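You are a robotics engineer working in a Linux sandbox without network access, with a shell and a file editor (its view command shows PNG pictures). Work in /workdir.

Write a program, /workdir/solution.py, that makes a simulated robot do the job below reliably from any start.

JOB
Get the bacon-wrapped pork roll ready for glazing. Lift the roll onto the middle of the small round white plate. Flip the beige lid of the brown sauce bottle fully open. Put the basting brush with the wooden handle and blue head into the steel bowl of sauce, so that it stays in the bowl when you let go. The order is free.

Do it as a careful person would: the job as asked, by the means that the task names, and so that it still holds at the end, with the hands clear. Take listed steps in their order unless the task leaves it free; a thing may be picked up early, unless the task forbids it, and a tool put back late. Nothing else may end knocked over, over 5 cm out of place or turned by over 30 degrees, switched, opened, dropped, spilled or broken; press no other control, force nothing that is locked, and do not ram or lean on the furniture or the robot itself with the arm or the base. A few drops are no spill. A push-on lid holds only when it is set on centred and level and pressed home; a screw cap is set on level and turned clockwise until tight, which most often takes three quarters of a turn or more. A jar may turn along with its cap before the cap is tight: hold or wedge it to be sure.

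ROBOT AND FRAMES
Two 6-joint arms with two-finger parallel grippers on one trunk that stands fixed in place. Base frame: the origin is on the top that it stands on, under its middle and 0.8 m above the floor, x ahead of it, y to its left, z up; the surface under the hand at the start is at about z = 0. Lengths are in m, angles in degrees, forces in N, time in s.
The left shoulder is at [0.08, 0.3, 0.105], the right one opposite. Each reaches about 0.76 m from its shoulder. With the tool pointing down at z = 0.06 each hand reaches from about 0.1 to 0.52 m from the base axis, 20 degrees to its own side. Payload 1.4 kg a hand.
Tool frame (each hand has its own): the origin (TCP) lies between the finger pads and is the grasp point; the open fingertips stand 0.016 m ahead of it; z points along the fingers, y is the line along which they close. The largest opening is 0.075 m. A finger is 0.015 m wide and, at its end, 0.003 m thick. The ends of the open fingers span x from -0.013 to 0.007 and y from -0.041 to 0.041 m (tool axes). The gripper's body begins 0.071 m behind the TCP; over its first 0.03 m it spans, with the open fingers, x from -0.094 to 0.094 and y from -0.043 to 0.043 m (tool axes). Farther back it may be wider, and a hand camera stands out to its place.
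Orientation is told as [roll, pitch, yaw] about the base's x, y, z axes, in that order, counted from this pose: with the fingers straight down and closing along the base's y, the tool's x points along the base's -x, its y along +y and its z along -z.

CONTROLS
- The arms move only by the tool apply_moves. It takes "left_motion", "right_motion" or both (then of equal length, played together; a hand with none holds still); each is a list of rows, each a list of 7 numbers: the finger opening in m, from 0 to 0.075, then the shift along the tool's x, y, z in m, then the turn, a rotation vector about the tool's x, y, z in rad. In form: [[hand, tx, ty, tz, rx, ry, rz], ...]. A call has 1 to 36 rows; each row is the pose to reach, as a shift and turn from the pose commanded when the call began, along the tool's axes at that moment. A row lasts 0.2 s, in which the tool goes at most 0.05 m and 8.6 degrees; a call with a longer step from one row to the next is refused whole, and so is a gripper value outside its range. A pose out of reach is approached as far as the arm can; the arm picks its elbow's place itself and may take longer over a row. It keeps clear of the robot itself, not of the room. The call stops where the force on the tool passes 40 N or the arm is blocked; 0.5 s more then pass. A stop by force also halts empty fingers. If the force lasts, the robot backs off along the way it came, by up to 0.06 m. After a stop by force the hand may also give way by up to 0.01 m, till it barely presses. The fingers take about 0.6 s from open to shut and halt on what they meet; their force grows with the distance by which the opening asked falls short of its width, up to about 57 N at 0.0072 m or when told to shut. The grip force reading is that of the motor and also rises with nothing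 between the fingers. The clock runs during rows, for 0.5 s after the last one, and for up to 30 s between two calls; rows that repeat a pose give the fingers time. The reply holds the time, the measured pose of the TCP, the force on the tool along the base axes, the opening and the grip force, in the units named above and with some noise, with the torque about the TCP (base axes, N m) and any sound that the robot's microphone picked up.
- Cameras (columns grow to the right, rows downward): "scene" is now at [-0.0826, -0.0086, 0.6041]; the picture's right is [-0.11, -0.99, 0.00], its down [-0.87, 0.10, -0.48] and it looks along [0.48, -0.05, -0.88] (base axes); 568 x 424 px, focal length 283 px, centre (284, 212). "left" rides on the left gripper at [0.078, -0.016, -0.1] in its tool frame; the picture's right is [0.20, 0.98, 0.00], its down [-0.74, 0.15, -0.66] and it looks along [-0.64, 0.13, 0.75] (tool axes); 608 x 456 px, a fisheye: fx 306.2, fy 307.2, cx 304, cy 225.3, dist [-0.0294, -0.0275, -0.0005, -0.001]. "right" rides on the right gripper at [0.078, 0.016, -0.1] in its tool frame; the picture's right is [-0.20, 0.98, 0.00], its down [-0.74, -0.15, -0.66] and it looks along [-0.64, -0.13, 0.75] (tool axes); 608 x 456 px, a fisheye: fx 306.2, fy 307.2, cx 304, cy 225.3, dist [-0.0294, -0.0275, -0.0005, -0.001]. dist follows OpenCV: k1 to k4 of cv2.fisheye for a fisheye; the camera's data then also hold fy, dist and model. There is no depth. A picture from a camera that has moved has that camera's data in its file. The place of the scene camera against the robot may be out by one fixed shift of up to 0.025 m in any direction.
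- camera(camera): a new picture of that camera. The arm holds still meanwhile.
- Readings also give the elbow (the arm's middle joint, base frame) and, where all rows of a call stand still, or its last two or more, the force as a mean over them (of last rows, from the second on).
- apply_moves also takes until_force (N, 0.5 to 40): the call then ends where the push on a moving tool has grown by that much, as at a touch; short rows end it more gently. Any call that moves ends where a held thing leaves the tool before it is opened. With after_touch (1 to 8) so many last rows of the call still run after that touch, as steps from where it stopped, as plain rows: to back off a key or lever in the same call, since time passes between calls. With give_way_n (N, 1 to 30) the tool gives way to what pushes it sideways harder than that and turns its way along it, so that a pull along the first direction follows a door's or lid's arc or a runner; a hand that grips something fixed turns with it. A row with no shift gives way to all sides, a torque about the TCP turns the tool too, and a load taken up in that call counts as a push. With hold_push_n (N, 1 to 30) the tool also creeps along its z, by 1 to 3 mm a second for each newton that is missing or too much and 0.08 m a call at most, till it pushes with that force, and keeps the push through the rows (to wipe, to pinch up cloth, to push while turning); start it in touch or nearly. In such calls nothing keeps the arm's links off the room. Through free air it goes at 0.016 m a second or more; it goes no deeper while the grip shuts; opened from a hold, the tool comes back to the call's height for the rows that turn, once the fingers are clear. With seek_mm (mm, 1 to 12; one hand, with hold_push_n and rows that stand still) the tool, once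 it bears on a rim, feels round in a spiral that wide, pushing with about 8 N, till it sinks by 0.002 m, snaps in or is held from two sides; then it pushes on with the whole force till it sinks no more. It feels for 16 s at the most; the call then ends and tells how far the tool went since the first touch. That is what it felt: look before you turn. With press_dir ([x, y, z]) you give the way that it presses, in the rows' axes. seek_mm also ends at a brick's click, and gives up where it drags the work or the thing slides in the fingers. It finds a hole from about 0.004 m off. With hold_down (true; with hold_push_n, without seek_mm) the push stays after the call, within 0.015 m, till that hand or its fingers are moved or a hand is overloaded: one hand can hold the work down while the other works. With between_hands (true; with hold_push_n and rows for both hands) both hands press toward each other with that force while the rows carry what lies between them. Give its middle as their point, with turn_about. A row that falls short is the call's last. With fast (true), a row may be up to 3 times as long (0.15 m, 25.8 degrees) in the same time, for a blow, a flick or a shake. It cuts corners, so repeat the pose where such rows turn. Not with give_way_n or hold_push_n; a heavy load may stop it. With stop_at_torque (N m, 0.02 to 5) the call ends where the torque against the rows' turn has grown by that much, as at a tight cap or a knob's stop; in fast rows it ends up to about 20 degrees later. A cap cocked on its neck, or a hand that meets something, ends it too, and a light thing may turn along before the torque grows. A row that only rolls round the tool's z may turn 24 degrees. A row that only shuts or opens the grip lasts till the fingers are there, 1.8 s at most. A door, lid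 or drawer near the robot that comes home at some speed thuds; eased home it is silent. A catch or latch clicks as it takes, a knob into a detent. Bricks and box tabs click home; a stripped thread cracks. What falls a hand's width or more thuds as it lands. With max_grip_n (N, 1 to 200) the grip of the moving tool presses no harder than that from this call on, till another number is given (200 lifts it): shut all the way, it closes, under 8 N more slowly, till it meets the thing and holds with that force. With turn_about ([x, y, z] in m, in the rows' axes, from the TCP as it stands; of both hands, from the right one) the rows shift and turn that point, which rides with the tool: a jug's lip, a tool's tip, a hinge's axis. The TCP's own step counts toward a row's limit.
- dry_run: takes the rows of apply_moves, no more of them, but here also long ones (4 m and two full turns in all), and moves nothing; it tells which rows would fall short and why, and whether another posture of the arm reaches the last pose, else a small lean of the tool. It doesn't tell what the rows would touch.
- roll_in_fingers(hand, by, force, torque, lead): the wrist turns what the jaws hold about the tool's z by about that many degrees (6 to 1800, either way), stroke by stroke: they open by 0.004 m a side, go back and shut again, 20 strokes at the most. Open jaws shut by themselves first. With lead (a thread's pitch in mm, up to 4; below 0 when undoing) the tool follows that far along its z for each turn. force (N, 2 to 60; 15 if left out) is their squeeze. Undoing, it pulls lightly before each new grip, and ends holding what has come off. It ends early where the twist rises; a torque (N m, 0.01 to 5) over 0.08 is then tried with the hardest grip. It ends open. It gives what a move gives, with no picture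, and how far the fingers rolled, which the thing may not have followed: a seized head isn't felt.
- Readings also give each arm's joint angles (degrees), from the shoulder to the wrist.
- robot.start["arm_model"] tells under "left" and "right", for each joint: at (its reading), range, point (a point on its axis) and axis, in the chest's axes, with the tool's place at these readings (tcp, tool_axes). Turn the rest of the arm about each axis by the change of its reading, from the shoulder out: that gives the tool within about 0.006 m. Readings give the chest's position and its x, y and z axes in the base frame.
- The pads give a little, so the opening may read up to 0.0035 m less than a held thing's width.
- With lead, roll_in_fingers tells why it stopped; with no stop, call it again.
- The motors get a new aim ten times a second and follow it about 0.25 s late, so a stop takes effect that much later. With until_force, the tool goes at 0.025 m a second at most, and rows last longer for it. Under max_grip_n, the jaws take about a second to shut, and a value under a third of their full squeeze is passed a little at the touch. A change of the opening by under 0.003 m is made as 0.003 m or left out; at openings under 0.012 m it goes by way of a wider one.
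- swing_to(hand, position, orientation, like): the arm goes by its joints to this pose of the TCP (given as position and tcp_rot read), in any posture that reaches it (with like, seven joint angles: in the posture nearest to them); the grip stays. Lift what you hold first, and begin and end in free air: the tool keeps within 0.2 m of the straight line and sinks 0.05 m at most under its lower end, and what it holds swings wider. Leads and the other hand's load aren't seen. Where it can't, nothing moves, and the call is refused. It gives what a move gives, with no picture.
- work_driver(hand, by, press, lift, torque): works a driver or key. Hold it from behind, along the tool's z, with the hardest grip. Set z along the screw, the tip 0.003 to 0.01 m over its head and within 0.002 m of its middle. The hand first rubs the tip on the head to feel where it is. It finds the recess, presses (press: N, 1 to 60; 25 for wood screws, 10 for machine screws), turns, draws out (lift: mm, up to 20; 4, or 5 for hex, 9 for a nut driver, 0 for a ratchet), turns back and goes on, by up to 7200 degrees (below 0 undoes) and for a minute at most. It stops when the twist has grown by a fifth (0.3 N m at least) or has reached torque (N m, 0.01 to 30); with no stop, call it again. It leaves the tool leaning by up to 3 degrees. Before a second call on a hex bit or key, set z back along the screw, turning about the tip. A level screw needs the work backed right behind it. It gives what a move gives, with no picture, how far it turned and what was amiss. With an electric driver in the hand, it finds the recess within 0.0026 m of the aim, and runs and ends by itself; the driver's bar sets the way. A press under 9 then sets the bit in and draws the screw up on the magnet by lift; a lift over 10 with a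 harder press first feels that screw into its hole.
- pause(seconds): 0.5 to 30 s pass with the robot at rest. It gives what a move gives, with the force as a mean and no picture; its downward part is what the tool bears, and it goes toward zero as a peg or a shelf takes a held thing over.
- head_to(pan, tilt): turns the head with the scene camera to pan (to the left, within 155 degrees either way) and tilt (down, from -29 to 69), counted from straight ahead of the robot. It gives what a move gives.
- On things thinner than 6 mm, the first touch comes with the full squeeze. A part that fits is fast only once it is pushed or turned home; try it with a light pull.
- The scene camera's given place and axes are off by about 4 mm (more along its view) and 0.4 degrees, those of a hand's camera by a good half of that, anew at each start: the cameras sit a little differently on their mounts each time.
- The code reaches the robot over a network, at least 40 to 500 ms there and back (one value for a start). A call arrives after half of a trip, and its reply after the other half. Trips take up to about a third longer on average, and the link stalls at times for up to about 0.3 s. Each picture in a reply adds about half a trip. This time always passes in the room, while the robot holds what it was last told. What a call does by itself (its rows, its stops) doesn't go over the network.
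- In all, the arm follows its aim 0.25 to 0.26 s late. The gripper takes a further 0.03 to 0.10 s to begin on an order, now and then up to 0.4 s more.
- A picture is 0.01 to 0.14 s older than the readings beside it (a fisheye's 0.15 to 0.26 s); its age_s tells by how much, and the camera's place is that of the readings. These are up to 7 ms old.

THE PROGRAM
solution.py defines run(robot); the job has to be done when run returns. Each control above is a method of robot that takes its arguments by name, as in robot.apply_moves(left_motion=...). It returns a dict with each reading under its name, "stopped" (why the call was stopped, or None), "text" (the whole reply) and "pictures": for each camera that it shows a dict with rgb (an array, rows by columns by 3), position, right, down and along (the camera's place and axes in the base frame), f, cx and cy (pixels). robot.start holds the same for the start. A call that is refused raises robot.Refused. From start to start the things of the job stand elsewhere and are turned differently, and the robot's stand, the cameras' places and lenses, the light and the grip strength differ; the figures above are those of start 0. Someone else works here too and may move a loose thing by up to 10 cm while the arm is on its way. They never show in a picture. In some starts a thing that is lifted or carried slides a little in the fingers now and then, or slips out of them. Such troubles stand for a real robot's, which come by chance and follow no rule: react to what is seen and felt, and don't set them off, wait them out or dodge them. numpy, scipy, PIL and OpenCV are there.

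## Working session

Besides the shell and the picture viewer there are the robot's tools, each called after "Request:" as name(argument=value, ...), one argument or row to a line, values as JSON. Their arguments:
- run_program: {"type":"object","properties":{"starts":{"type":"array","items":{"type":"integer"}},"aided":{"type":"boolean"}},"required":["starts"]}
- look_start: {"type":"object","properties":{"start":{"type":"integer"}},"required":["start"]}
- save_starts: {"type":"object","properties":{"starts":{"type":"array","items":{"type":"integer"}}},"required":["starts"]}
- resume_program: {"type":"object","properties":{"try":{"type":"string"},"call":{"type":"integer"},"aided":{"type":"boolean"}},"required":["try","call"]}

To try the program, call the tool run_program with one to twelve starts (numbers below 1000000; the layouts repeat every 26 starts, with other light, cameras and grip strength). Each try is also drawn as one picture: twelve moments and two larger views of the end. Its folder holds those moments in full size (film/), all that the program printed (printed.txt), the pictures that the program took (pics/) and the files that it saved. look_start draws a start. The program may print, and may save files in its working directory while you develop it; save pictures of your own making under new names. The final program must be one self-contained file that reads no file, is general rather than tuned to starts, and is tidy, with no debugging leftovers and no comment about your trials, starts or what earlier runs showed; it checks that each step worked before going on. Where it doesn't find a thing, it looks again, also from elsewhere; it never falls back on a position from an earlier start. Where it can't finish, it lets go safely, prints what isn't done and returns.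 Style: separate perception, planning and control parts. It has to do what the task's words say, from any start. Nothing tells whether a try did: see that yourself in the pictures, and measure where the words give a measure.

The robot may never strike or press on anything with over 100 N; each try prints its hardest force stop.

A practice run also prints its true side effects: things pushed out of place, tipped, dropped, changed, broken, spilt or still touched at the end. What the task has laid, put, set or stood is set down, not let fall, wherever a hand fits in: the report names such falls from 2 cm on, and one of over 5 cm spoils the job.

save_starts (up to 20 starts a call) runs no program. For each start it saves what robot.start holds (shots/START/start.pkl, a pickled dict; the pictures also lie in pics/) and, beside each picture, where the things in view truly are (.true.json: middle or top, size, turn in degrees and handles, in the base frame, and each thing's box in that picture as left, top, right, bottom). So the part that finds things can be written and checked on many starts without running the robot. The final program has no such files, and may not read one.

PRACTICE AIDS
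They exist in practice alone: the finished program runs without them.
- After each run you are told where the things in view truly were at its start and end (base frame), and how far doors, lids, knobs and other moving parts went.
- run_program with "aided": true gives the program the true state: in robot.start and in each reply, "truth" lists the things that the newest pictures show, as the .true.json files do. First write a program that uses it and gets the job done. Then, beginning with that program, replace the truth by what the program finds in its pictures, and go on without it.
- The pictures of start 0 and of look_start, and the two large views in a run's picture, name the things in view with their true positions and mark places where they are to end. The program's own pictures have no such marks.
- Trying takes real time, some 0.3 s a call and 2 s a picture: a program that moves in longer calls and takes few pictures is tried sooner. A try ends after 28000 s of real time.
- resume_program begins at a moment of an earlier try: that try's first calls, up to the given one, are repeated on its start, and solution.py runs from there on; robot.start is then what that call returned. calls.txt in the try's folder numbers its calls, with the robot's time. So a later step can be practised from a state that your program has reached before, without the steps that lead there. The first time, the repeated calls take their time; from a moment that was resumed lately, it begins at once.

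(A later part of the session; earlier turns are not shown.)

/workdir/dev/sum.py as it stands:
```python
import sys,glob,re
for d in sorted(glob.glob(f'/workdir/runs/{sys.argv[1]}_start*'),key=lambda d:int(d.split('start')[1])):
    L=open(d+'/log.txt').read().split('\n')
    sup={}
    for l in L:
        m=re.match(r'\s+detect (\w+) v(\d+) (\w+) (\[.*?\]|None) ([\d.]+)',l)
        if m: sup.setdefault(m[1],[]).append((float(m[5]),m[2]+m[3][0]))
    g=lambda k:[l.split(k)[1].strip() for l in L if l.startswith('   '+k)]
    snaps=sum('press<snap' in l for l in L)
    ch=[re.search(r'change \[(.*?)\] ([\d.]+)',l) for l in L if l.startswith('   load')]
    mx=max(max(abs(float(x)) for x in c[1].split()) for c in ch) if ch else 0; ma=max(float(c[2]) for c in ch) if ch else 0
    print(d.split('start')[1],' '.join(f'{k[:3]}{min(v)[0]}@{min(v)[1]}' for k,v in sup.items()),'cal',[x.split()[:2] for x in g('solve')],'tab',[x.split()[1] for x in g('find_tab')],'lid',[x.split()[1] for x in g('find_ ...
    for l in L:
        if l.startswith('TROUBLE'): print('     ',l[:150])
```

```bash
cd /workdir; python dev/sum.py 032; grep -n "solve" runs/032_start*/log.txt | cut -c1-190 | awk 'NR%2==0'; grep -n "" runs/032_start70/log.txt | sed -n '/plan_grasp right/,/verify/p' | cut -c1-220 | head -60
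```

```text
59 pla0.76@7l bow0.41@7l rol0.84@24l bru0.09@35s bot0.73@38r cal [['0.44', '58'], ['0.42', '146']] tab ['178.0'] lid ['2.0', '38.0', '150.0', '148.0'] snap 3 hold ['left -79 -0.22 70 14'] slide 1.3 1.9 ver ['0.0056', '0.0563']
62 pla0.74@7l bow0.42@7l rol0.7@14r bru0.13@35s bot0.71@38r cal [['0.43', '68'], ['0.43', '156']] tab ['177.0'] lid ['0.0', '36.0', '148.0', '148.0'] snap 4 hold ['left -89 -0.09 70 14'] slide 1.7 2.2 ver ['0.0068', '0.0561']
63 pla0.73@7l bow0.51@7l rol0.83@7l bru0.01@35s bot0.71@38r cal [['0.46', '60'], ['0.46', '158']] tab ['177.0'] lid ['0.0', '32.0', '154.0', '152.0'] snap 3 hold ['right 83 -0.09 -70 14'] slide 3.9 0.9 ver ['0.0025', '0.0558']
64 pla0.71@7l bow0.46@7l rol0.82@24l bru0.75@38s bot0.69@41r cal [['0.43', '53'], ['0.43', '140']] tab ['178.0'] lid ['0.0', '30.0', '150.0', '150.0'] snap 3 hold ['left -78 -0.22 80 2'] slide 4.2 1.5 ver ['0.003', '0.057']
      TROUBLE the right arm was stopped: stopped in row 5 (right hand): the held thing left the tool; the commanded pose is now the measured one
65 pla0.75@7l bow0.41@7l rol0.81@24l bru0.5@7l bot0.7@38r cal [['0.39', '65'], ['0.38', '144']] tab ['179.0'] lid ['0.0', '34.0', '150.0', '150.0'] snap 3 hold ['left -88 -0.09 70 14'] slide 8.4 10.7 ver ['0.0053', '0.0544']
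66 pla0.71@7l bow0.52@7l rol0.81@19l bru0.02@35s bot0.76@37l cal [['0.49', '58'], ['0.5', '153']] tab ['180.0'] lid ['0.0', '36.0', '150.0', '150.0'] snap 4 hold ['right 84 -0.09 -70 14'] slide 3.7 1.1 ver ['0.0022', '0.0562']
67 pla0.62@7l bow0.54@7l rol0.82@7l bru0.37@46s bot0.71@38r cal [['0.52', '55'], ['0.49', '156']] tab ['179.0'] lid ['0.0', '76.0', '150.0', '150.0'] snap 8 hold ['left -78 -0.22 80 2'] slide 3.4 4.3 ver ['0.0011', '0.0549']
68 pla0.78@7l bow0.39@7l rol0.69@14r bru0.23@35s bot0.7@38r cal [['0.46', '62'], ['0.46', '150']] tab ['178.0'] lid ['0.0', '32.0', '150.0', '148.0'] snap 3 hold ['left -88 -0.09 70 14'] slide 6.3 4.4 ver ['0.0067', '0.0558']
69 pla0.67@7l bow0.52@7l rol0.79@24l bru0.68@35s bot0.72@38r cal [['0.44', '56'], ['0.45', '151']] tab ['179.0'] lid ['0.0', '34.0', '152.0', '152.0'] snap 3 hold ['right 83 -0.09 -70 14'] slide 7.4 3.7 ver ['0.0027', '0.0559']
70 pla0.62@7l bow0.44@7l rol0.41@14r bru0.0@28r bot0.72@39l cal [['0.46', '55'], ['0.46', '109']] tab ['179.0'] lid ['2.0', '76.0', '150.0', '150.0'] snap 7 hold ['left -77 -0.22 80 2'] slide 3.6 2.9 ver ['0.002', '0.0604']
71 pla0.68@7l bow0.36@7l rol0.82@24l bru0.02@46s bot0.7@38r cal [['0.46', '51'], ['0.45', '130']] tab ['179.0'] lid ['2.0', '36.0', '150.0', '150.0'] snap 4 hold ['right 71 -0.22 -70 14'] slide 4.6 3.5 ver ['0.0025', '0.0561']
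72 pla0.73@7l bow0.44@7l rol0.81@18l bru0.77@36r bot0.7@40r cal [['0.41', '62'], ['0.42', '150']] tab ['179.0'] lid ['0.0', '32.0', '152.0', '150.0'] snap 3 hold ['right 82 -0.09 -70 14'] slide 2.8 1.2 ver ['0.0028', '0.0567']
runs/032_start59/log.txt:12:   solve 0.42 146 [ 0.9  1.1 -0.6  0.7  1.5 -5.  -1.  -0.5 -0.7] [-0.8  0.8  0.2  1.9 -2.5 -0.8 -1.9 -0.8  1. ]
runs/032_start62/log.txt:12:   solve 0.43 156 [-0.4  0.7 -0.7  0.4 -2.8 -2.3 -1.2  1.8  0.8] [-0.6  0.6  0.1  1.5  1.2  5.1 -3.  -2.   3. ]
runs/032_start63/log.txt:12:   solve 0.46 158 [ 1.1  0.6 -0.6  0.1 -1.1 -1.7 -1.1  0.9  2.8] [-1.1  0.6 -0.2  3.   2.  -3.1  2.4  0.3 -2.5]
runs/032_start64/log.txt:12:   solve 0.43 140 [ 0.4 -0.1 -0.6 -2.3 -2.1 -0.   3.  -1.4  0.1] [-0.9  0.3 -0.2  1.3  1.6  2.4 -5.2 -2.6  7.1]
runs/032_start65/log.txt:12:   solve 0.38 144 [-1.3  0.7 -0.3  2.1  1.2 -1.7  3.7  2.5  0.2] [ 1.6  0.9 -0.7 -2.1 -0.9 -0.2 -3.4  1.2  0.8]
runs/032_start66/log.txt:12:   solve 0.5 153 [-1.7  0.5  0.   4.3 -1.5  1.7  1.7 -1.2 -2. ] [ 0.8  0.8 -0.6  0.4 -2.4 -1.7 -1.5 -2.7  1.3]
runs/032_start67/log.txt:12:   solve 0.49 156 [-2.9  0.9 -0.   4.4 -1.8 -1.8  2.9 -0.  -1.5] [ 2.   0.7 -0.3 -1.5 -0.8 -1.5 -0.4 -0.8  0.4]
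runs/032_start68/log.txt:12:   solve 0.46 150 [-0.3  0.3 -0.3 -0.5  0.9 -1.1 -3.   2.  -2.8] [ 0.3  0.7 -0.3 -1.2 -0.7 -1.5 -3.2 -0.7  5.2]
runs/032_start69/log.txt:12:   solve 0.45 151 [-2.   0.7 -0.3  2.5 -0.2 -1.   1.3  0.7 -1.2] [ 2.2  0.8 -0.7 -2.3  0.  -1.6 -1.7  1.   2.5]
runs/032_start70/log.txt:12:   solve 0.46 109 [-2.4  0.3 -0.1  3.9 -2.6  6.2 -3.6  0.6  2.7] [ 1.8 -0.2 -0.2 -2.2  1.5  1.6  1.6 -1.5 -2.5]
runs/032_start71/log.txt:12:   solve 0.45 130 [-0.3  0.4 -0.3  3.8  2.4 -3.5 -6.7  1.8  2.1] [ 1.1  0.1 -0.   1.3 -0.1  1.4 -0.2 -0.2 -3.4]
runs/032_start72/log.txt:12:   solve 0.42 150 [-1.2  0.4 -0.3 -1.1 -0.8  0.9 -0.   1.6  1.1] [ 1.   0.8 -0.7 -2.8  0.6  0.7 -0.4 -1.3 -0.4]
66:   plan_grasp right (180, 70, 0, 0.033) 0.045
67:#65 r t130 cpu2.8 go<approach n11 aim [ 0.255 -0.146  0.098] err [ 2.3 -0.9  0.3] F [1.0, -0.2, 0.1] w 0.0451 
68:   detect brush v28 right [  0.255   -0.1647   0.0256 268.7028  10.4208] 0.0
69:   observe brush False [  0.255   -0.1647   0.0256 268.7028  10.4208]
70:#67 r t134 cpu0.9 go<inspect n7 aim [ 0.236 -0.233  0.096] err [ 3.9 -4.  -0.4] F [1.0, 0.5, 0.2] w 0.0451 
71:   detect brush v29 right [  0.1984  -0.1695   0.0044 281.3773  -0.0761] 0.99
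72:   observe brush True [  0.1984  -0.1695   0.0044 281.3773  -0.0761]
73:   plan_grasp right (180, 70, 0, 0.033) 0.045
74:#71 r t141 cpu3.6 go<approach n5 aim [ 0.197 -0.164  0.08 ] err [-2.4 -0.2  0.5] F [-2.1, -0.3, -1.6] w 0.0451 
75:   detect brush v30 right [  0.1975  -0.1748   0.0072 281.1735   1.0047] 0.97
76:   observe brush True [  0.1977  -0.175    0.008  281.1904   0.7187]
77:#73 r t144 cpu0.7 pick_up<carry n1 aim [ 0.195 -0.164  0.069] err [ 1.2 -0.1  0. ] F [-0.3, 0.2, 1.9] w 0.0451 
78:#74 r t147 cpu0.0 feel<pick_up n10 aim [ 0.193 -0.149  0.026] err [ 0.3  0.5 -0.1] F [0.3, -0.7, 1.7] w 0.0451 
79:#75 r t149 cpu0.0 feel<pick_up n5 aim [ 0.192 -0.145  0.019] err [0. 0. 0.] F [1.1, -0.8, 2.0] w 0.0451 stopped in row 4 (right hand): the force on the tool changed by as much as was asked; the commanded pose now lies
80:#76 r t150 cpu0.0 pick_up<carry n1 aim [ 0.192 -0.145  0.02 ] err [ 0.6 -0.1 -0.8] F [0.2, -0.3, -1.7] w 0.0451 
81:#77 r t154 cpu0.0 shut<pick_up n1 aim [ 0.192 -0.145  0.02 ] err [ 0.7 -0.1 -0.5] F [-0.7, -1.4, -0.3] w 0.0159 
82:#78 r t155 cpu0.0 pick_up<carry n3 aim [ 0.192 -0.144  0.057] err [ 0.3  0.3 -1.6] F [0.1, -0.4, -2.2] w 0.0159 
83:   load v31 [32.8 -0.2  4.2] change [-0.1 -0.2  3.6] 2.1 [  0.1979  -0.1729   0.0409 -78.9537  -1.3412]
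84:   plan_drop 240
85:#81 r t162 cpu0.8 go<set_down n19 aim [ 0.464 -0.175  0.107] err [ 2.2  0.6 -0.1] F [-5.0, -0.5, -2.5] w 0.0159 
86:   load v33 [33.4  0.1  6.2] change [0.6 0.3 2. ] 2.9 [   0.4528   -0.1978    0.0868 -120.0946  -10.6216]
87:   detect bowl v33 right [ 0.4477 -0.1766  0.0547] 0.96
88:   observe bowl True [ 0.4477 -0.1766  0.0547]
89:#83 r t166 cpu0.2 set_down<carry n13 aim [ 0.486 -0.109  0.093] err [ 0.2  0.3 -0.6] F [3.5, 0.8, -0.3] w 0.0159 
90:   load v34 [33.6  0.1  6.1] change [ 0.2  0.  -0.1] 0.8 [   0.4766   -0.1264    0.0651 -120.2964  -27.5676]
91:#85 r t168 cpu0.1 feel<set_down n3 aim [ 0.485 -0.111  0.093] err [0. 0. 0.] F [-3.0, -0.1, -1.6] w 0.0159 stopped in row 2 (right hand): the force on the tool changed by as much as was asked; the commanded pose now l
92:#86 r t170 cpu0.0 open<set_down n1 aim [ 0.485 -0.111  0.093] err [-0.   0.1  0.1] F [-1.0, -0.4, -0.4] w 0.0418 
93:#87 r t172 cpu0.0 back_out<set_down n4 aim [ 0.464 -0.147  0.136] err [ 1.7 -1.5 -3. ] F [-0.6, -0.1, -1.1] w 0.0418 
94:   detect brush v35 right [   0.4758   -0.1281    0.0617 -120.7032  -21.3924] 0.98
95:   observe brush True [   0.4758   -0.1281    0.0617 -120.7032  -21.3924]
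96:#89 r t177 cpu1.5 go<inspect n8 aim [ 0.381 -0.198  0.176] err [-0.2 -0.2  0.2] F [-1.8, -0.9, -0.8] w 0.0418 
97:   detect bowl v36 right [ 0.443  -0.1764  0.0568] 0.91
98:   observe bowl True [ 0.4474 -0.1759  0.054 ]
99:   detect brush v36 right [   0.4721   -0.1272    0.0617 -120.3263  -24.0307] 0.78
100:   observe brush True [   0.4784   -0.1241    0.0576 -120.4409  -23.6803]
101:   verify True 0.0604
```

View /workdir/runs/032_start70/film.png

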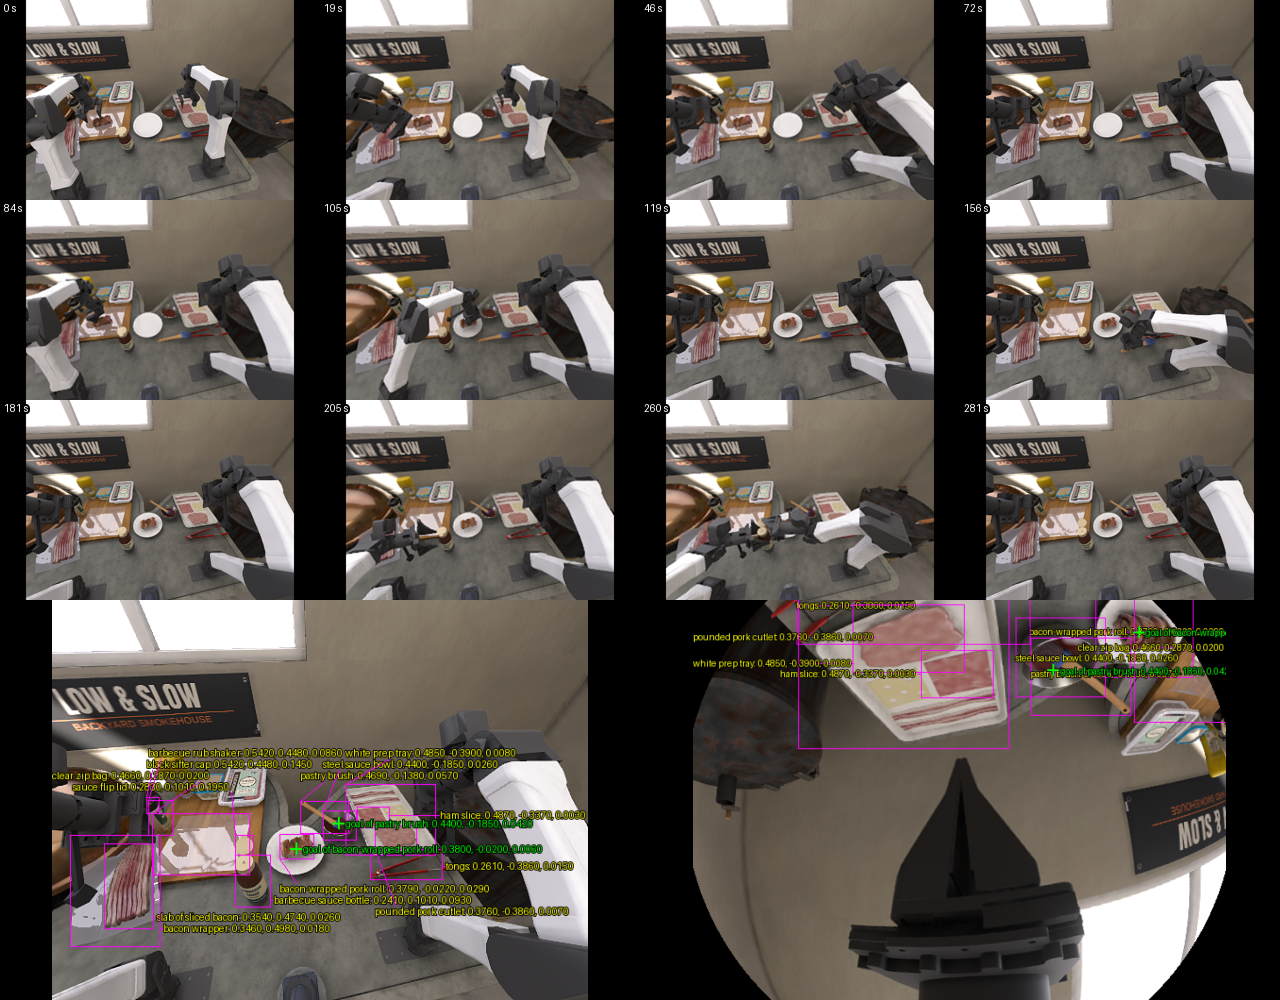

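Request:
run_program(
  starts=[73,74,75,76,77,78,79,80,81,82,83,84],
)

```text
start 73: the program ran to its end; ended at 245 s after 128 calls; force stops 0; side effects: none; picture: runs/033_start73/film.png
truly, at the start (base frame, m): bacon-wrapped pork roll middle [0.438, 0.284, 0.043]; side plate top [0.38, -0.02, 0.006], turned -90.0 degrees; sauce flip lid middle [0.239, 0.1, 0.191], turned to -0.0 degrees (shut 0.0, open 150.0); pastry brush middle [0.251, -0.171, 0.022], turned -92.0 degrees; steel sauce bowl middle [0.44, -0.185, 0.026], turned -90.0 degrees; clear zip bag middle [0.466, 0.287, 0.02], its own corners [[0.355, 0.435, 0.02], [0.329, 0.163, 0.02], [0.578, 0.139, 0.02], [0.604, 0.411, 0.02]], 100% lying open; pounded pork cutlet middle [0.376, -0.386, 0.007]; ham slice middle [0.487, -0.337, 0.003], its own corners [[0.437, -0.287, 0.003], [0.437, -0.387, 0.003], [0.537, -0.387, 0.003], [0.537, -0.287, 0.003]], 100% lying open; white prep tray middle [0.485, -0.39, 0.008], turned -90.0 degrees; tongs middle [0.268, -0.386, 0.015], turned -90.0 degrees; slab of sliced bacon middle [0.354, 0.474, 0.026]; shaker flap middle [0.539, 0.442, 0.167], turned to 62.0 degrees (shut 0.0, open 130.0); black sifter cap middle [0.542, 0.448, 0.145], turned -90.0 degrees; barbecue rub shaker middle [0.542, 0.448, 0.086], turned -90.0 degrees; Swiss cheese slice middle [0.487, -0.445, 0.003], its own corners [[0.442, -0.4, 0.003], [0.442, -0.49, 0.003], [0.532, -0.49, 0.003], [0.532, -0.4, 0.003]], 100% lying open; bamboo cutting board middle [0.59, 0.287, 0.01], turned -92.0 degrees
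truly, at the end (base frame, m): bacon-wrapped pork roll middle [0.379, -0.025, 0.029]; side plate top [0.38, -0.02, 0.006], turned -90.0 degrees; sauce flip lid middle [0.281, 0.101, 0.195], turned to 150.0 degrees (shut 0.0, open 150.0); pastry brush middle [0.438, -0.13, 0.058], turned -89.0 degrees; steel sauce bowl middle [0.44, -0.186, 0.026], turned -89.0 degrees; tongs middle [0.268, -0.386, 0.015], turned -90.0 degrees; barbecue sauce bottle middle [0.24, 0.1, 0.093], turned -89.0 degrees; pounded pork cutlet middle [0.376, -0.386, 0.007]; slab of sliced bacon middle [0.354, 0.474, 0.026]; shaker flap middle [0.539, 0.442, 0.167], turned to 62.0 degrees (shut 0.0, open 130.0); bacon wrapper middle [0.346, 0.498, 0.018], its own corners [[0.187, 0.54, 0.023], [0.229, 0.368, 0.0], [0.525, 0.465, 0.02], [0.382, 0.596, 0.07]], 99% lying open; clear zip bag middle [0.465, 0.287, 0.02], its own corners [[0.356, 0.436, 0.02], [0.327, 0.164, 0.02], [0.575, 0.137, 0.02], [0.604, 0.41, 0.02]], 100% lying open; black sifter cap middle [0.542, 0.448, 0.145], turned -90.0 degrees; ham slice middle [0.487, -0.337, 0.003], its own corners [[0.437, -0.287, 0.003], [0.437, -0.387, 0.003], [0.537, -0.387, 0.003], [0.537, -0.287, 0.003]], 100% lying open; barbecue rub shaker middle [0.542, 0.448, 0.086], turned -90.0 degrees; white prep tray middle [0.485, -0.39, 0.008], turned -90.0 degrees
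truly, parts that move: sauce flip lid turns from 0 (shut) to 150 (open) degrees: -0 at the start, -0 to 150 on the way, 150 at the end; shaker flap turns from 0 (shut) to 130 (open) degrees: 62 at the start, 62 to 62 on the way, 62 at the end
All three steps are done.

start 74: the program ran to its end; ended at 242 s after 124 calls; force stops 0; side effects: none; picture: runs/033_start74/film.png
truly, at the start (base frame, m): bacon-wrapped pork roll middle [0.438, 0.184, 0.043]; side plate top [0.38, -0.12, 0.006], turned -90.0 degrees; sauce flip lid middle [0.239, 0.0, 0.191], turned to -0.0 degrees (shut 0.0, open 150.0); pastry brush middle [0.251, -0.271, 0.022], turned -92.0 degrees; steel sauce bowl middle [0.44, -0.285, 0.026], turned -90.0 degrees; slab of sliced bacon middle [0.354, 0.374, 0.026]; black sifter cap middle [0.542, 0.348, 0.145], turned -90.0 degrees; bacon wrapper middle [0.346, 0.398, 0.018], its own corners [[0.187, 0.44, 0.023], [0.229, 0.268, 0.0], [0.525, 0.365, 0.02], [0.382, 0.496, 0.07]], 99% lying open; barbecue rub shaker middle [0.542, 0.348, 0.086], turned -90.0 degrees; clear zip bag middle [0.466, 0.187, 0.02], its own corners [[0.355, 0.335, 0.02], [0.329, 0.063, 0.02], [0.578, 0.039, 0.02], [0.604, 0.311, 0.02]], 100% lying open; ham slice middle [0.487, -0.437, 0.003], its own corners [[0.437, -0.387, 0.003], [0.437, -0.487, 0.003], [0.537, -0.487, 0.003], [0.537, -0.387, 0.003]], 100% lying open; side plate middle [0.38, -0.12, 0.01], turned -90.0 degrees; pounded pork cutlet middle [0.376, -0.486, 0.007]; white prep tray middle [0.485, -0.49, 0.008], turned -90.0 degrees; tongs middle [0.268, -0.486, 0.015], turned -90.0 degrees; bamboo cutting board middle [0.59, 0.187, 0.01], turned -92.0 degrees
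truly, at the end (base frame, m): bacon-wrapped pork roll middle [0.378, -0.12, 0.029]; side plate top [0.38, -0.12, 0.006], turned -90.0 degrees; sauce flip lid middle [0.281, 0.001, 0.195], turned to 150.0 degrees (shut 0.0, open 150.0); pastry brush middle [0.449, -0.231, 0.058], turned -101.0 degrees; steel sauce bowl middle [0.44, -0.285, 0.026], turned -90.0 degrees; slab of sliced bacon middle [0.354, 0.374, 0.026]; bacon wrapper middle [0.346, 0.398, 0.018], its own corners [[0.187, 0.44, 0.023], [0.229, 0.268, 0.0], [0.525, 0.365, 0.02], [0.382, 0.496, 0.07]], 99% lying open; tongs middle [0.268, -0.486, 0.015], turned -90.0 degrees; shaker flap middle [0.539, 0.342, 0.167], turned to 62.0 degrees (shut 0.0, open 130.0); black sifter cap middle [0.542, 0.348, 0.145], turned -90.0 degrees; pounded pork cutlet middle [0.376, -0.486, 0.007]; barbecue rub shaker middle [0.542, 0.348, 0.086], turned -90.0 degrees; clear zip bag middle [0.466, 0.187, 0.02], its own corners [[0.355, 0.336, 0.02], [0.328, 0.063, 0.02], [0.577, 0.038, 0.02], [0.604, 0.311, 0.02]], 100% lying open; side plate middle [0.38, -0.12, 0.01], turned -90.0 degrees; barbecue sauce bottle middle [0.239, 0.0, 0.093], turned -90.0 degrees; ham slice middle [0.487, -0.437, 0.003], its own corners [[0.437, -0.387, 0.003], [0.437, -0.487, 0.003], [0.537, -0.487, 0.003], [0.537, -0.387, 0.003]], 100% lying open
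truly, parts that move: sauce flip lid turns from 0 (shut) to 150 (open) degrees: -0 at the start, -0 to 150 on the way, 150 at the end; shaker flap turns from 0 (shut) to 130 (open) degrees: 62 at the start, 62 to 62 on the way, 62 at the end
All three steps are done.

start 75: the program ran to its end; ended at 221 s after 123 calls; force stops 0; side effects: none; picture: runs/033_start75/film.png
truly, at the start (base frame, m): bacon-wrapped pork roll middle [0.438, 0.234, 0.043]; side plate top [0.38, -0.07, 0.006], turned -90.0 degrees; sauce flip lid middle [0.239, 0.05, 0.191], turned to -0.0 degrees (shut 0.0, open 150.0); pastry brush middle [0.251, -0.221, 0.022], turned -92.0 degrees; steel sauce bowl middle [0.44, -0.235, 0.026], turned -90.0 degrees; clear zip bag middle [0.466, 0.237, 0.02], its own corners [[0.355, 0.385, 0.02], [0.329, 0.113, 0.02], [0.578, 0.089, 0.02], [0.604, 0.361, 0.02]], 100% lying open; slab of sliced bacon middle [0.354, 0.424, 0.026]; shaker flap middle [0.539, 0.392, 0.167], turned to 62.0 degrees (shut 0.0, open 130.0); black sifter cap middle [0.542, 0.398, 0.145], turned -90.0 degrees; ham slice middle [0.487, -0.387, 0.003], its own corners [[0.437, -0.337, 0.003], [0.437, -0.437, 0.003], [0.537, -0.437, 0.003], [0.537, -0.337, 0.003]], 100% lying open; barbecue rub shaker middle [0.542, 0.398, 0.086], turned -90.0 degrees; pounded pork cutlet middle [0.376, -0.436, 0.007]; bacon wrapper middle [0.346, 0.448, 0.018], its own corners [[0.187, 0.49, 0.023], [0.229, 0.318, 0.0], [0.525, 0.415, 0.02], [0.382, 0.546, 0.07]], 99% lying open; white prep tray middle [0.485, -0.44, 0.008], turned -90.0 degrees; tongs middle [0.268, -0.436, 0.015], turned -90.0 degrees; bamboo cutting board middle [0.59, 0.237, 0.01], turned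 -92.0 degrees
truly, at the end (base frame, m): bacon-wrapped pork roll middle [0.382, -0.071, 0.029]; side plate top [0.38, -0.07, 0.006], turned -90.0 degrees; sauce flip lid middle [0.282, 0.049, 0.195], turned to 150.0 degrees (shut 0.0, open 150.0); pastry brush middle [0.44, -0.181, 0.057], turned -90.0 degrees; steel sauce bowl middle [0.44, -0.235, 0.026], turned -90.0 degrees; tongs middle [0.268, -0.436, 0.015], turned -90.0 degrees; slab of sliced bacon middle [0.354, 0.424, 0.026]; bacon wrapper middle [0.346, 0.448, 0.018], its own corners [[0.187, 0.49, 0.023], [0.229, 0.318, 0.0], [0.525, 0.415, 0.02], [0.382, 0.546, 0.07]], 99% lying open; shaker flap middle [0.539, 0.392, 0.167], turned to 62.0 degrees (shut 0.0, open 130.0); pounded pork cutlet middle [0.376, -0.436, 0.007]; black sifter cap middle [0.542, 0.398, 0.145], turned -90.0 degrees; barbecue sauce bottle middle [0.24, 0.05, 0.093], turned -91.0 degrees; clear zip bag middle [0.466, 0.237, 0.02], its own corners [[0.355, 0.385, 0.02], [0.328, 0.113, 0.02], [0.577, 0.088, 0.02], [0.604, 0.361, 0.02]], 100% lying open; barbecue rub shaker middle [0.542, 0.398, 0.086], turned -90.0 degrees; ham slice middle [0.487, -0.387, 0.003], its own corners [[0.437, -0.337, 0.003], [0.437, -0.437, 0.003], [0.537, -0.437, 0.003], [0.537, -0.337, 0.003]], 100% lying open; white prep tray middle [0.485, -0.44, 0.008], turned -90.0 degrees
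truly, parts that move: sauce flip lid turns from 0 (shut) to 150 (open) degrees: -0 at the start, -0 to 150 on the way, 150 at the end; shaker flap turns from 0 (shut) to 130 (open) degrees: 62 at the start, 62 to 62 on the way, 62 at the end
All three steps are done.

start 76: the program ran to its end; ended at 260 s after 127 calls; force stops 0; side effects: none; picture: runs/033_start76/film.png
truly, at the start (base frame, m): bacon-wrapped pork roll middle [0.438, 0.284, 0.043]; side plate top [0.38, -0.02, 0.006], turned -90.0 degrees; sauce flip lid middle [0.239, 0.1, 0.191], turned to -0.0 degrees (shut 0.0, open 150.0); pastry brush middle [0.251, -0.171, 0.022], turned -92.0 degrees; steel sauce bowl middle [0.44, -0.185, 0.026], turned -90.0 degrees; clear zip bag middle [0.466, 0.287, 0.02], its own corners [[0.355, 0.435, 0.02], [0.329, 0.163, 0.02], [0.578, 0.139, 0.02], [0.604, 0.411, 0.02]], 100% lying open; pounded pork cutlet middle [0.376, -0.386, 0.007]; ham slice middle [0.487, -0.337, 0.003], its own corners [[0.437, -0.287, 0.003], [0.437, -0.387, 0.003], [0.537, -0.387, 0.003], [0.537, -0.287, 0.003]], 100% lying open; white prep tray middle [0.485, -0.39, 0.008], turned -90.0 degrees; tongs middle [0.268, -0.386, 0.015], turned -90.0 degrees; slab of sliced bacon middle [0.354, 0.474, 0.026]; shaker flap middle [0.539, 0.442, 0.167], turned to 62.0 degrees (shut 0.0, open 130.0); black sifter cap middle [0.542, 0.448, 0.145], turned -90.0 degrees; barbecue rub shaker middle [0.542, 0.448, 0.086], turned -90.0 degrees; Swiss cheese slice middle [0.487, -0.445, 0.003], its own corners [[0.442, -0.4, 0.003], [0.442, -0.49, 0.003], [0.532, -0.49, 0.003], [0.532, -0.4, 0.003]], 100% lying open; bamboo cutting board middle [0.59, 0.287, 0.01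], turned -92.0 degrees
truly, at the end (base frame, m): bacon-wrapped pork roll middle [0.38, -0.024, 0.029]; side plate top [0.38, -0.02, 0.006], turned -90.0 degrees; sauce flip lid middle [0.281, 0.099, 0.195], turned to 150.0 degrees (shut 0.0, open 150.0); pastry brush middle [0.441, -0.131, 0.057], turned -92.0 degrees; steel sauce bowl middle [0.44, -0.185, 0.026], turned -90.0 degrees; tongs middle [0.268, -0.386, 0.015], turned -90.0 degrees; barbecue sauce bottle middle [0.24, 0.099, 0.093], turned -90.0 degrees; pounded pork cutlet middle [0.376, -0.386, 0.007]; slab of sliced bacon middle [0.354, 0.474, 0.026]; clear zip bag middle [0.466, 0.287, 0.02], its own corners [[0.355, 0.435, 0.02], [0.328, 0.163, 0.02], [0.577, 0.138, 0.02], [0.604, 0.411, 0.02]], 100% lying open; shaker flap middle [0.539, 0.442, 0.167], turned to 62.0 degrees (shut 0.0, open 130.0); bacon wrapper middle [0.346, 0.498, 0.018], its own corners [[0.187, 0.54, 0.023], [0.229, 0.368, 0.0], [0.525, 0.465, 0.02], [0.382, 0.596, 0.07]], 99% lying open; black sifter cap middle [0.542, 0.448, 0.145], turned -90.0 degrees; ham slice middle [0.487, -0.337, 0.003], its own corners [[0.437, -0.287, 0.003], [0.437, -0.387, 0.003], [0.537, -0.387, 0.003], [0.537, -0.287, 0.003]], 100% lying open; barbecue rub shaker middle [0.542, 0.448, 0.086], turned -90.0 degrees; white prep tray middle [0.485, -0.39, 0.008], turned -90.0 degrees
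truly, parts that move: sauce flip lid turns from 0 (shut) to 150 (open) degrees: -0 at the start, -0 to 150 on the way, 150 at the end; shaker flap turns from 0 (shut) to 130 (open) degrees: 62 at the start, 62 to 62 on the way, 62 at the end
All three steps are done.

start 77: the program ran to its end; ended at 219 s after 126 calls; force stops 0; side effects: none; picture: runs/033_start77/film.png
truly, at the start (base frame, m): bacon-wrapped pork roll middle [0.438, 0.184, 0.043]; side plate top [0.38, -0.12, 0.006], turned -90.0 degrees; sauce flip lid middle [0.239, 0.0, 0.191], turned to -0.0 degrees (shut 0.0, open 150.0); pastry brush middle [0.251, -0.271, 0.022], turned -92.0 degrees; steel sauce bowl middle [0.44, -0.285, 0.026], turned -90.0 degrees; slab of sliced bacon middle [0.354, 0.374, 0.026]; black sifter cap middle [0.542, 0.348, 0.145], turned -90.0 degrees; barbecue rub shaker middle [0.542, 0.348, 0.086], turned -90.0 degrees; bacon wrapper middle [0.346, 0.398, 0.018], its own corners [[0.187, 0.44, 0.023], [0.229, 0.268, 0.0], [0.525, 0.365, 0.02], [0.382, 0.496, 0.07]], 99% lying open; clear zip bag middle [0.466, 0.187, 0.02], its own corners [[0.355, 0.335, 0.02], [0.329, 0.063, 0.02], [0.578, 0.039, 0.02], [0.604, 0.311, 0.02]], 100% lying open; ham slice middle [0.487, -0.437, 0.003], its own corners [[0.437, -0.387, 0.003], [0.437, -0.487, 0.003], [0.537, -0.487, 0.003], [0.537, -0.387, 0.003]], 100% lying open; side plate middle [0.38, -0.12, 0.01], turned -90.0 degrees; pounded pork cutlet middle [0.376, -0.486, 0.007]; white prep tray middle [0.485, -0.49, 0.008], turned -90.0 degrees; tongs middle [0.268, -0.486, 0.015], turned -90.0 degrees; bamboo cutting board middle [0.59, 0.187, 0.01], turned -92.0 degrees
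truly, at the end (base frame, m): bacon-wrapped pork roll middle [0.379, -0.122, 0.029]; side plate top [0.38, -0.12, 0.006], turned -90.0 degrees; sauce flip lid middle [0.28, 0.001, 0.195], turned to 150.0 degrees (shut 0.0, open 150.0); pastry brush middle [0.448, -0.232, 0.057], turned -100.0 degrees; steel sauce bowl middle [0.44, -0.285, 0.026], turned -90.0 degrees; slab of sliced bacon middle [0.354, 0.374, 0.026]; bacon wrapper middle [0.346, 0.398, 0.018], its own corners [[0.187, 0.44, 0.023], [0.229, 0.268, 0.0], [0.525, 0.365, 0.02], [0.382, 0.496, 0.07]], 99% lying open; shaker flap middle [0.539, 0.342, 0.167], turned to 62.0 degrees (shut 0.0, open 130.0); tongs middle [0.268, -0.486, 0.015], turned -90.0 degrees; black sifter cap middle [0.542, 0.348, 0.145], turned -90.0 degrees; pounded pork cutlet middle [0.376, -0.486, 0.007]; barbecue rub shaker middle [0.542, 0.348, 0.086], turned -90.0 degrees; clear zip bag middle [0.466, 0.187, 0.02], its own corners [[0.354, 0.335, 0.02], [0.328, 0.062, 0.02], [0.577, 0.039, 0.02], [0.603, 0.311, 0.02]], 100% lying open; side plate middle [0.38, -0.12, 0.01], turned -90.0 degrees; ham slice middle [0.487, -0.437, 0.003], its own corners [[0.437, -0.387, 0.003], [0.437, -0.487, 0.003], [0.537, -0.487, 0.003], [0.537, -0.387, 0.003]], 100% lying open; barbecue sauce bottle middle [0.239, 0.001, 0.093], turned -90.0 degrees
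truly, parts that move: sauce flip lid turns from 0 (shut) to 150 (open) degrees: -0 at the start, -0 to 150 on the way, 150 at the end; shaker flap turns from 0 (shut) to 130 (open) degrees: 62 at the start, 62 to 62 on the way, 62 at the end
All three steps are done.

start 78: the program ran to its end; ended at 243 s after 128 calls; force stops 0; side effects: none; picture: runs/033_start78/film.png
truly, at the start (base frame, m): bacon-wrapped pork roll middle [0.438, 0.284, 0.043]; side plate top [0.38, -0.02, 0.006], turned -90.0 degrees; sauce flip lid middle [0.239, 0.1, 0.191], turned to -0.0 degrees (shut 0.0, open 150.0); pastry brush middle [0.251, -0.171, 0.022], turned -92.0 degrees; steel sauce bowl middle [0.44, -0.185, 0.026], turned -90.0 degrees; clear zip bag middle [0.466, 0.287, 0.02], its own corners [[0.355, 0.435, 0.02], [0.329, 0.163, 0.02], [0.578, 0.139, 0.02], [0.604, 0.411, 0.02]], 100% lying open; pounded pork cutlet middle [0.376, -0.386, 0.007]; ham slice middle [0.487, -0.337, 0.003], its own corners [[0.437, -0.287, 0.003], [0.437, -0.387, 0.003], [0.537, -0.387, 0.003], [0.537, -0.287, 0.003]], 100% lying open; white prep tray middle [0.485, -0.39, 0.008], turned -90.0 degrees; tongs middle [0.268, -0.386, 0.015], turned -90.0 degrees; slab of sliced bacon middle [0.354, 0.474, 0.026]; shaker flap middle [0.539, 0.442, 0.167], turned to 62.0 degrees (shut 0.0, open 130.0); black sifter cap middle [0.542, 0.448, 0.145], turned -90.0 degrees; barbecue rub shaker middle [0.542, 0.448, 0.086], turned -90.0 degrees; Swiss cheese slice middle [0.487, -0.445, 0.003], its own corners [[0.442, -0.4, 0.003], [0.442, -0.49, 0.003], [0.532, -0.49, 0.003], [0.532, -0.4, 0.003]], 100% lying open; bamboo cutting board middle [0.59, 0.287, 0.01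], turned -92.0 degrees
truly, at the end (base frame, m): bacon-wrapped pork roll middle [0.38, -0.025, 0.029]; side plate top [0.38, -0.02, 0.006], turned -90.0 degrees; sauce flip lid middle [0.281, 0.1, 0.195], turned to 150.0 degrees (shut 0.0, open 150.0); pastry brush middle [0.447, -0.132, 0.057], turned -100.0 degrees; steel sauce bowl middle [0.44, -0.185, 0.026], turned -90.0 degrees; tongs middle [0.268, -0.386, 0.015], turned -90.0 degrees; barbecue sauce bottle middle [0.24, 0.1, 0.093], turned -89.0 degrees; pounded pork cutlet middle [0.376, -0.386, 0.007]; slab of sliced bacon middle [0.354, 0.474, 0.026]; shaker flap middle [0.539, 0.442, 0.167], turned to 62.0 degrees (shut 0.0, open 130.0); bacon wrapper middle [0.346, 0.498, 0.018], its own corners [[0.187, 0.54, 0.023], [0.229, 0.368, 0.0], [0.525, 0.465, 0.02], [0.382, 0.596, 0.07]], 99% lying open; clear zip bag middle [0.466, 0.287, 0.02], its own corners [[0.355, 0.435, 0.02], [0.328, 0.163, 0.02], [0.577, 0.138, 0.02], [0.604, 0.411, 0.02]], 100% lying open; black sifter cap middle [0.542, 0.448, 0.145], turned -90.0 degrees; ham slice middle [0.487, -0.337, 0.003], its own corners [[0.437, -0.287, 0.003], [0.437, -0.387, 0.003], [0.537, -0.387, 0.003], [0.537, -0.287, 0.003]], 100% lying open; white prep tray middle [0.485, -0.39, 0.008], turned -90.0 degrees; barbecue rub shaker middle [0.542, 0.448, 0.086], turned -90.0 degrees
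truly, parts that move: sauce flip lid turns from 0 (shut) to 150 (open) degrees: -0 at the start, -0 to 150 on the way, 150 at the end; shaker flap turns from 0 (shut) to 130 (open) degrees: 62 at the start, 62 to 62 on the way, 62 at the end
All three steps are done.

start 79: the program ran to its end; ended at 220 s after 125 calls; force stops 0; side effects: none; picture: runs/033_start79/film.png
truly, at the start (base frame, m): bacon-wrapped pork roll middle [0.438, 0.184, 0.043]; side plate top [0.38, -0.12, 0.006], turned -90.0 degrees; sauce flip lid middle [0.239, 0.0, 0.191], turned to -0.0 degrees (shut 0.0, open 150.0); pastry brush middle [0.251, -0.271, 0.022], turned -92.0 degrees; steel sauce bowl middle [0.44, -0.285, 0.026], turned -90.0 degrees; slab of sliced bacon middle [0.354, 0.374, 0.026]; black sifter cap middle [0.542, 0.348, 0.145], turned -90.0 degrees; barbecue rub shaker middle [0.542, 0.348, 0.086], turned -90.0 degrees; bacon wrapper middle [0.346, 0.398, 0.018], its own corners [[0.187, 0.44, 0.023], [0.229, 0.268, 0.0], [0.525, 0.365, 0.02], [0.382, 0.496, 0.07]], 99% lying open; clear zip bag middle [0.466, 0.187, 0.02], its own corners [[0.355, 0.335, 0.02], [0.329, 0.063, 0.02], [0.578, 0.039, 0.02], [0.604, 0.311, 0.02]], 100% lying open; ham slice middle [0.487, -0.437, 0.003], its own corners [[0.437, -0.387, 0.003], [0.437, -0.487, 0.003], [0.537, -0.487, 0.003], [0.537, -0.387, 0.003]], 100% lying open; side plate middle [0.38, -0.12, 0.01], turned -90.0 degrees; pounded pork cutlet middle [0.376, -0.486, 0.007]; white prep tray middle [0.485, -0.49, 0.008], turned -90.0 degrees; tongs middle [0.268, -0.486, 0.015], turned -90.0 degrees; bamboo cutting board middle [0.59, 0.187, 0.01], turned -92.0 degrees
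truly, at the end (base frame, m): bacon-wrapped pork roll middle [0.378, -0.12, 0.029]; side plate top [0.38, -0.12, 0.006], turned -90.0 degrees; sauce flip lid middle [0.28, 0.001, 0.195], turned to 150.0 degrees (shut 0.0, open 150.0); pastry brush middle [0.44, -0.231, 0.057], turned -90.0 degrees; steel sauce bowl middle [0.44, -0.285, 0.026], turned -90.0 degrees; slab of sliced bacon middle [0.354, 0.374, 0.026]; bacon wrapper middle [0.346, 0.398, 0.018], its own corners [[0.187, 0.44, 0.023], [0.229, 0.268, 0.0], [0.525, 0.365, 0.02], [0.382, 0.496, 0.07]], 99% lying open; shaker flap middle [0.539, 0.342, 0.167], turned to 62.0 degrees (shut 0.0, open 130.0); tongs middle [0.268, -0.486, 0.015], turned -90.0 degrees; black sifter cap middle [0.542, 0.348, 0.145], turned -90.0 degrees; pounded pork cutlet middle [0.376, -0.486, 0.007]; barbecue rub shaker middle [0.542, 0.348, 0.086], turned -90.0 degrees; side plate middle [0.38, -0.12, 0.01], turned -90.0 degrees; clear zip bag middle [0.466, 0.187, 0.02], its own corners [[0.354, 0.335, 0.02], [0.328, 0.062, 0.02], [0.577, 0.039, 0.02], [0.603, 0.311, 0.02]], 100% lying open; ham slice middle [0.487, -0.437, 0.003], its own corners [[0.437, -0.387, 0.003], [0.437, -0.487, 0.003], [0.537, -0.487, 0.003], [0.537, -0.387, 0.003]], 100% lying open; barbecue sauce bottle middle [0.239, 0.001, 0.093], turned -89.0 degrees
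truly, parts that move: sauce flip lid turns from 0 (shut) to 150 (open) degrees: -0 at the start, -0 to 150 on the way, 150 at the end; shaker flap turns from 0 (shut) to 130 (open) degrees: 62 at the start, 62 to 62 on the way, 62 at the end
All three steps are done.

start 80: the program ran to its end; ended at 245 s after 128 calls; force stops 0; side effects: none; picture: runs/033_start80/film.png
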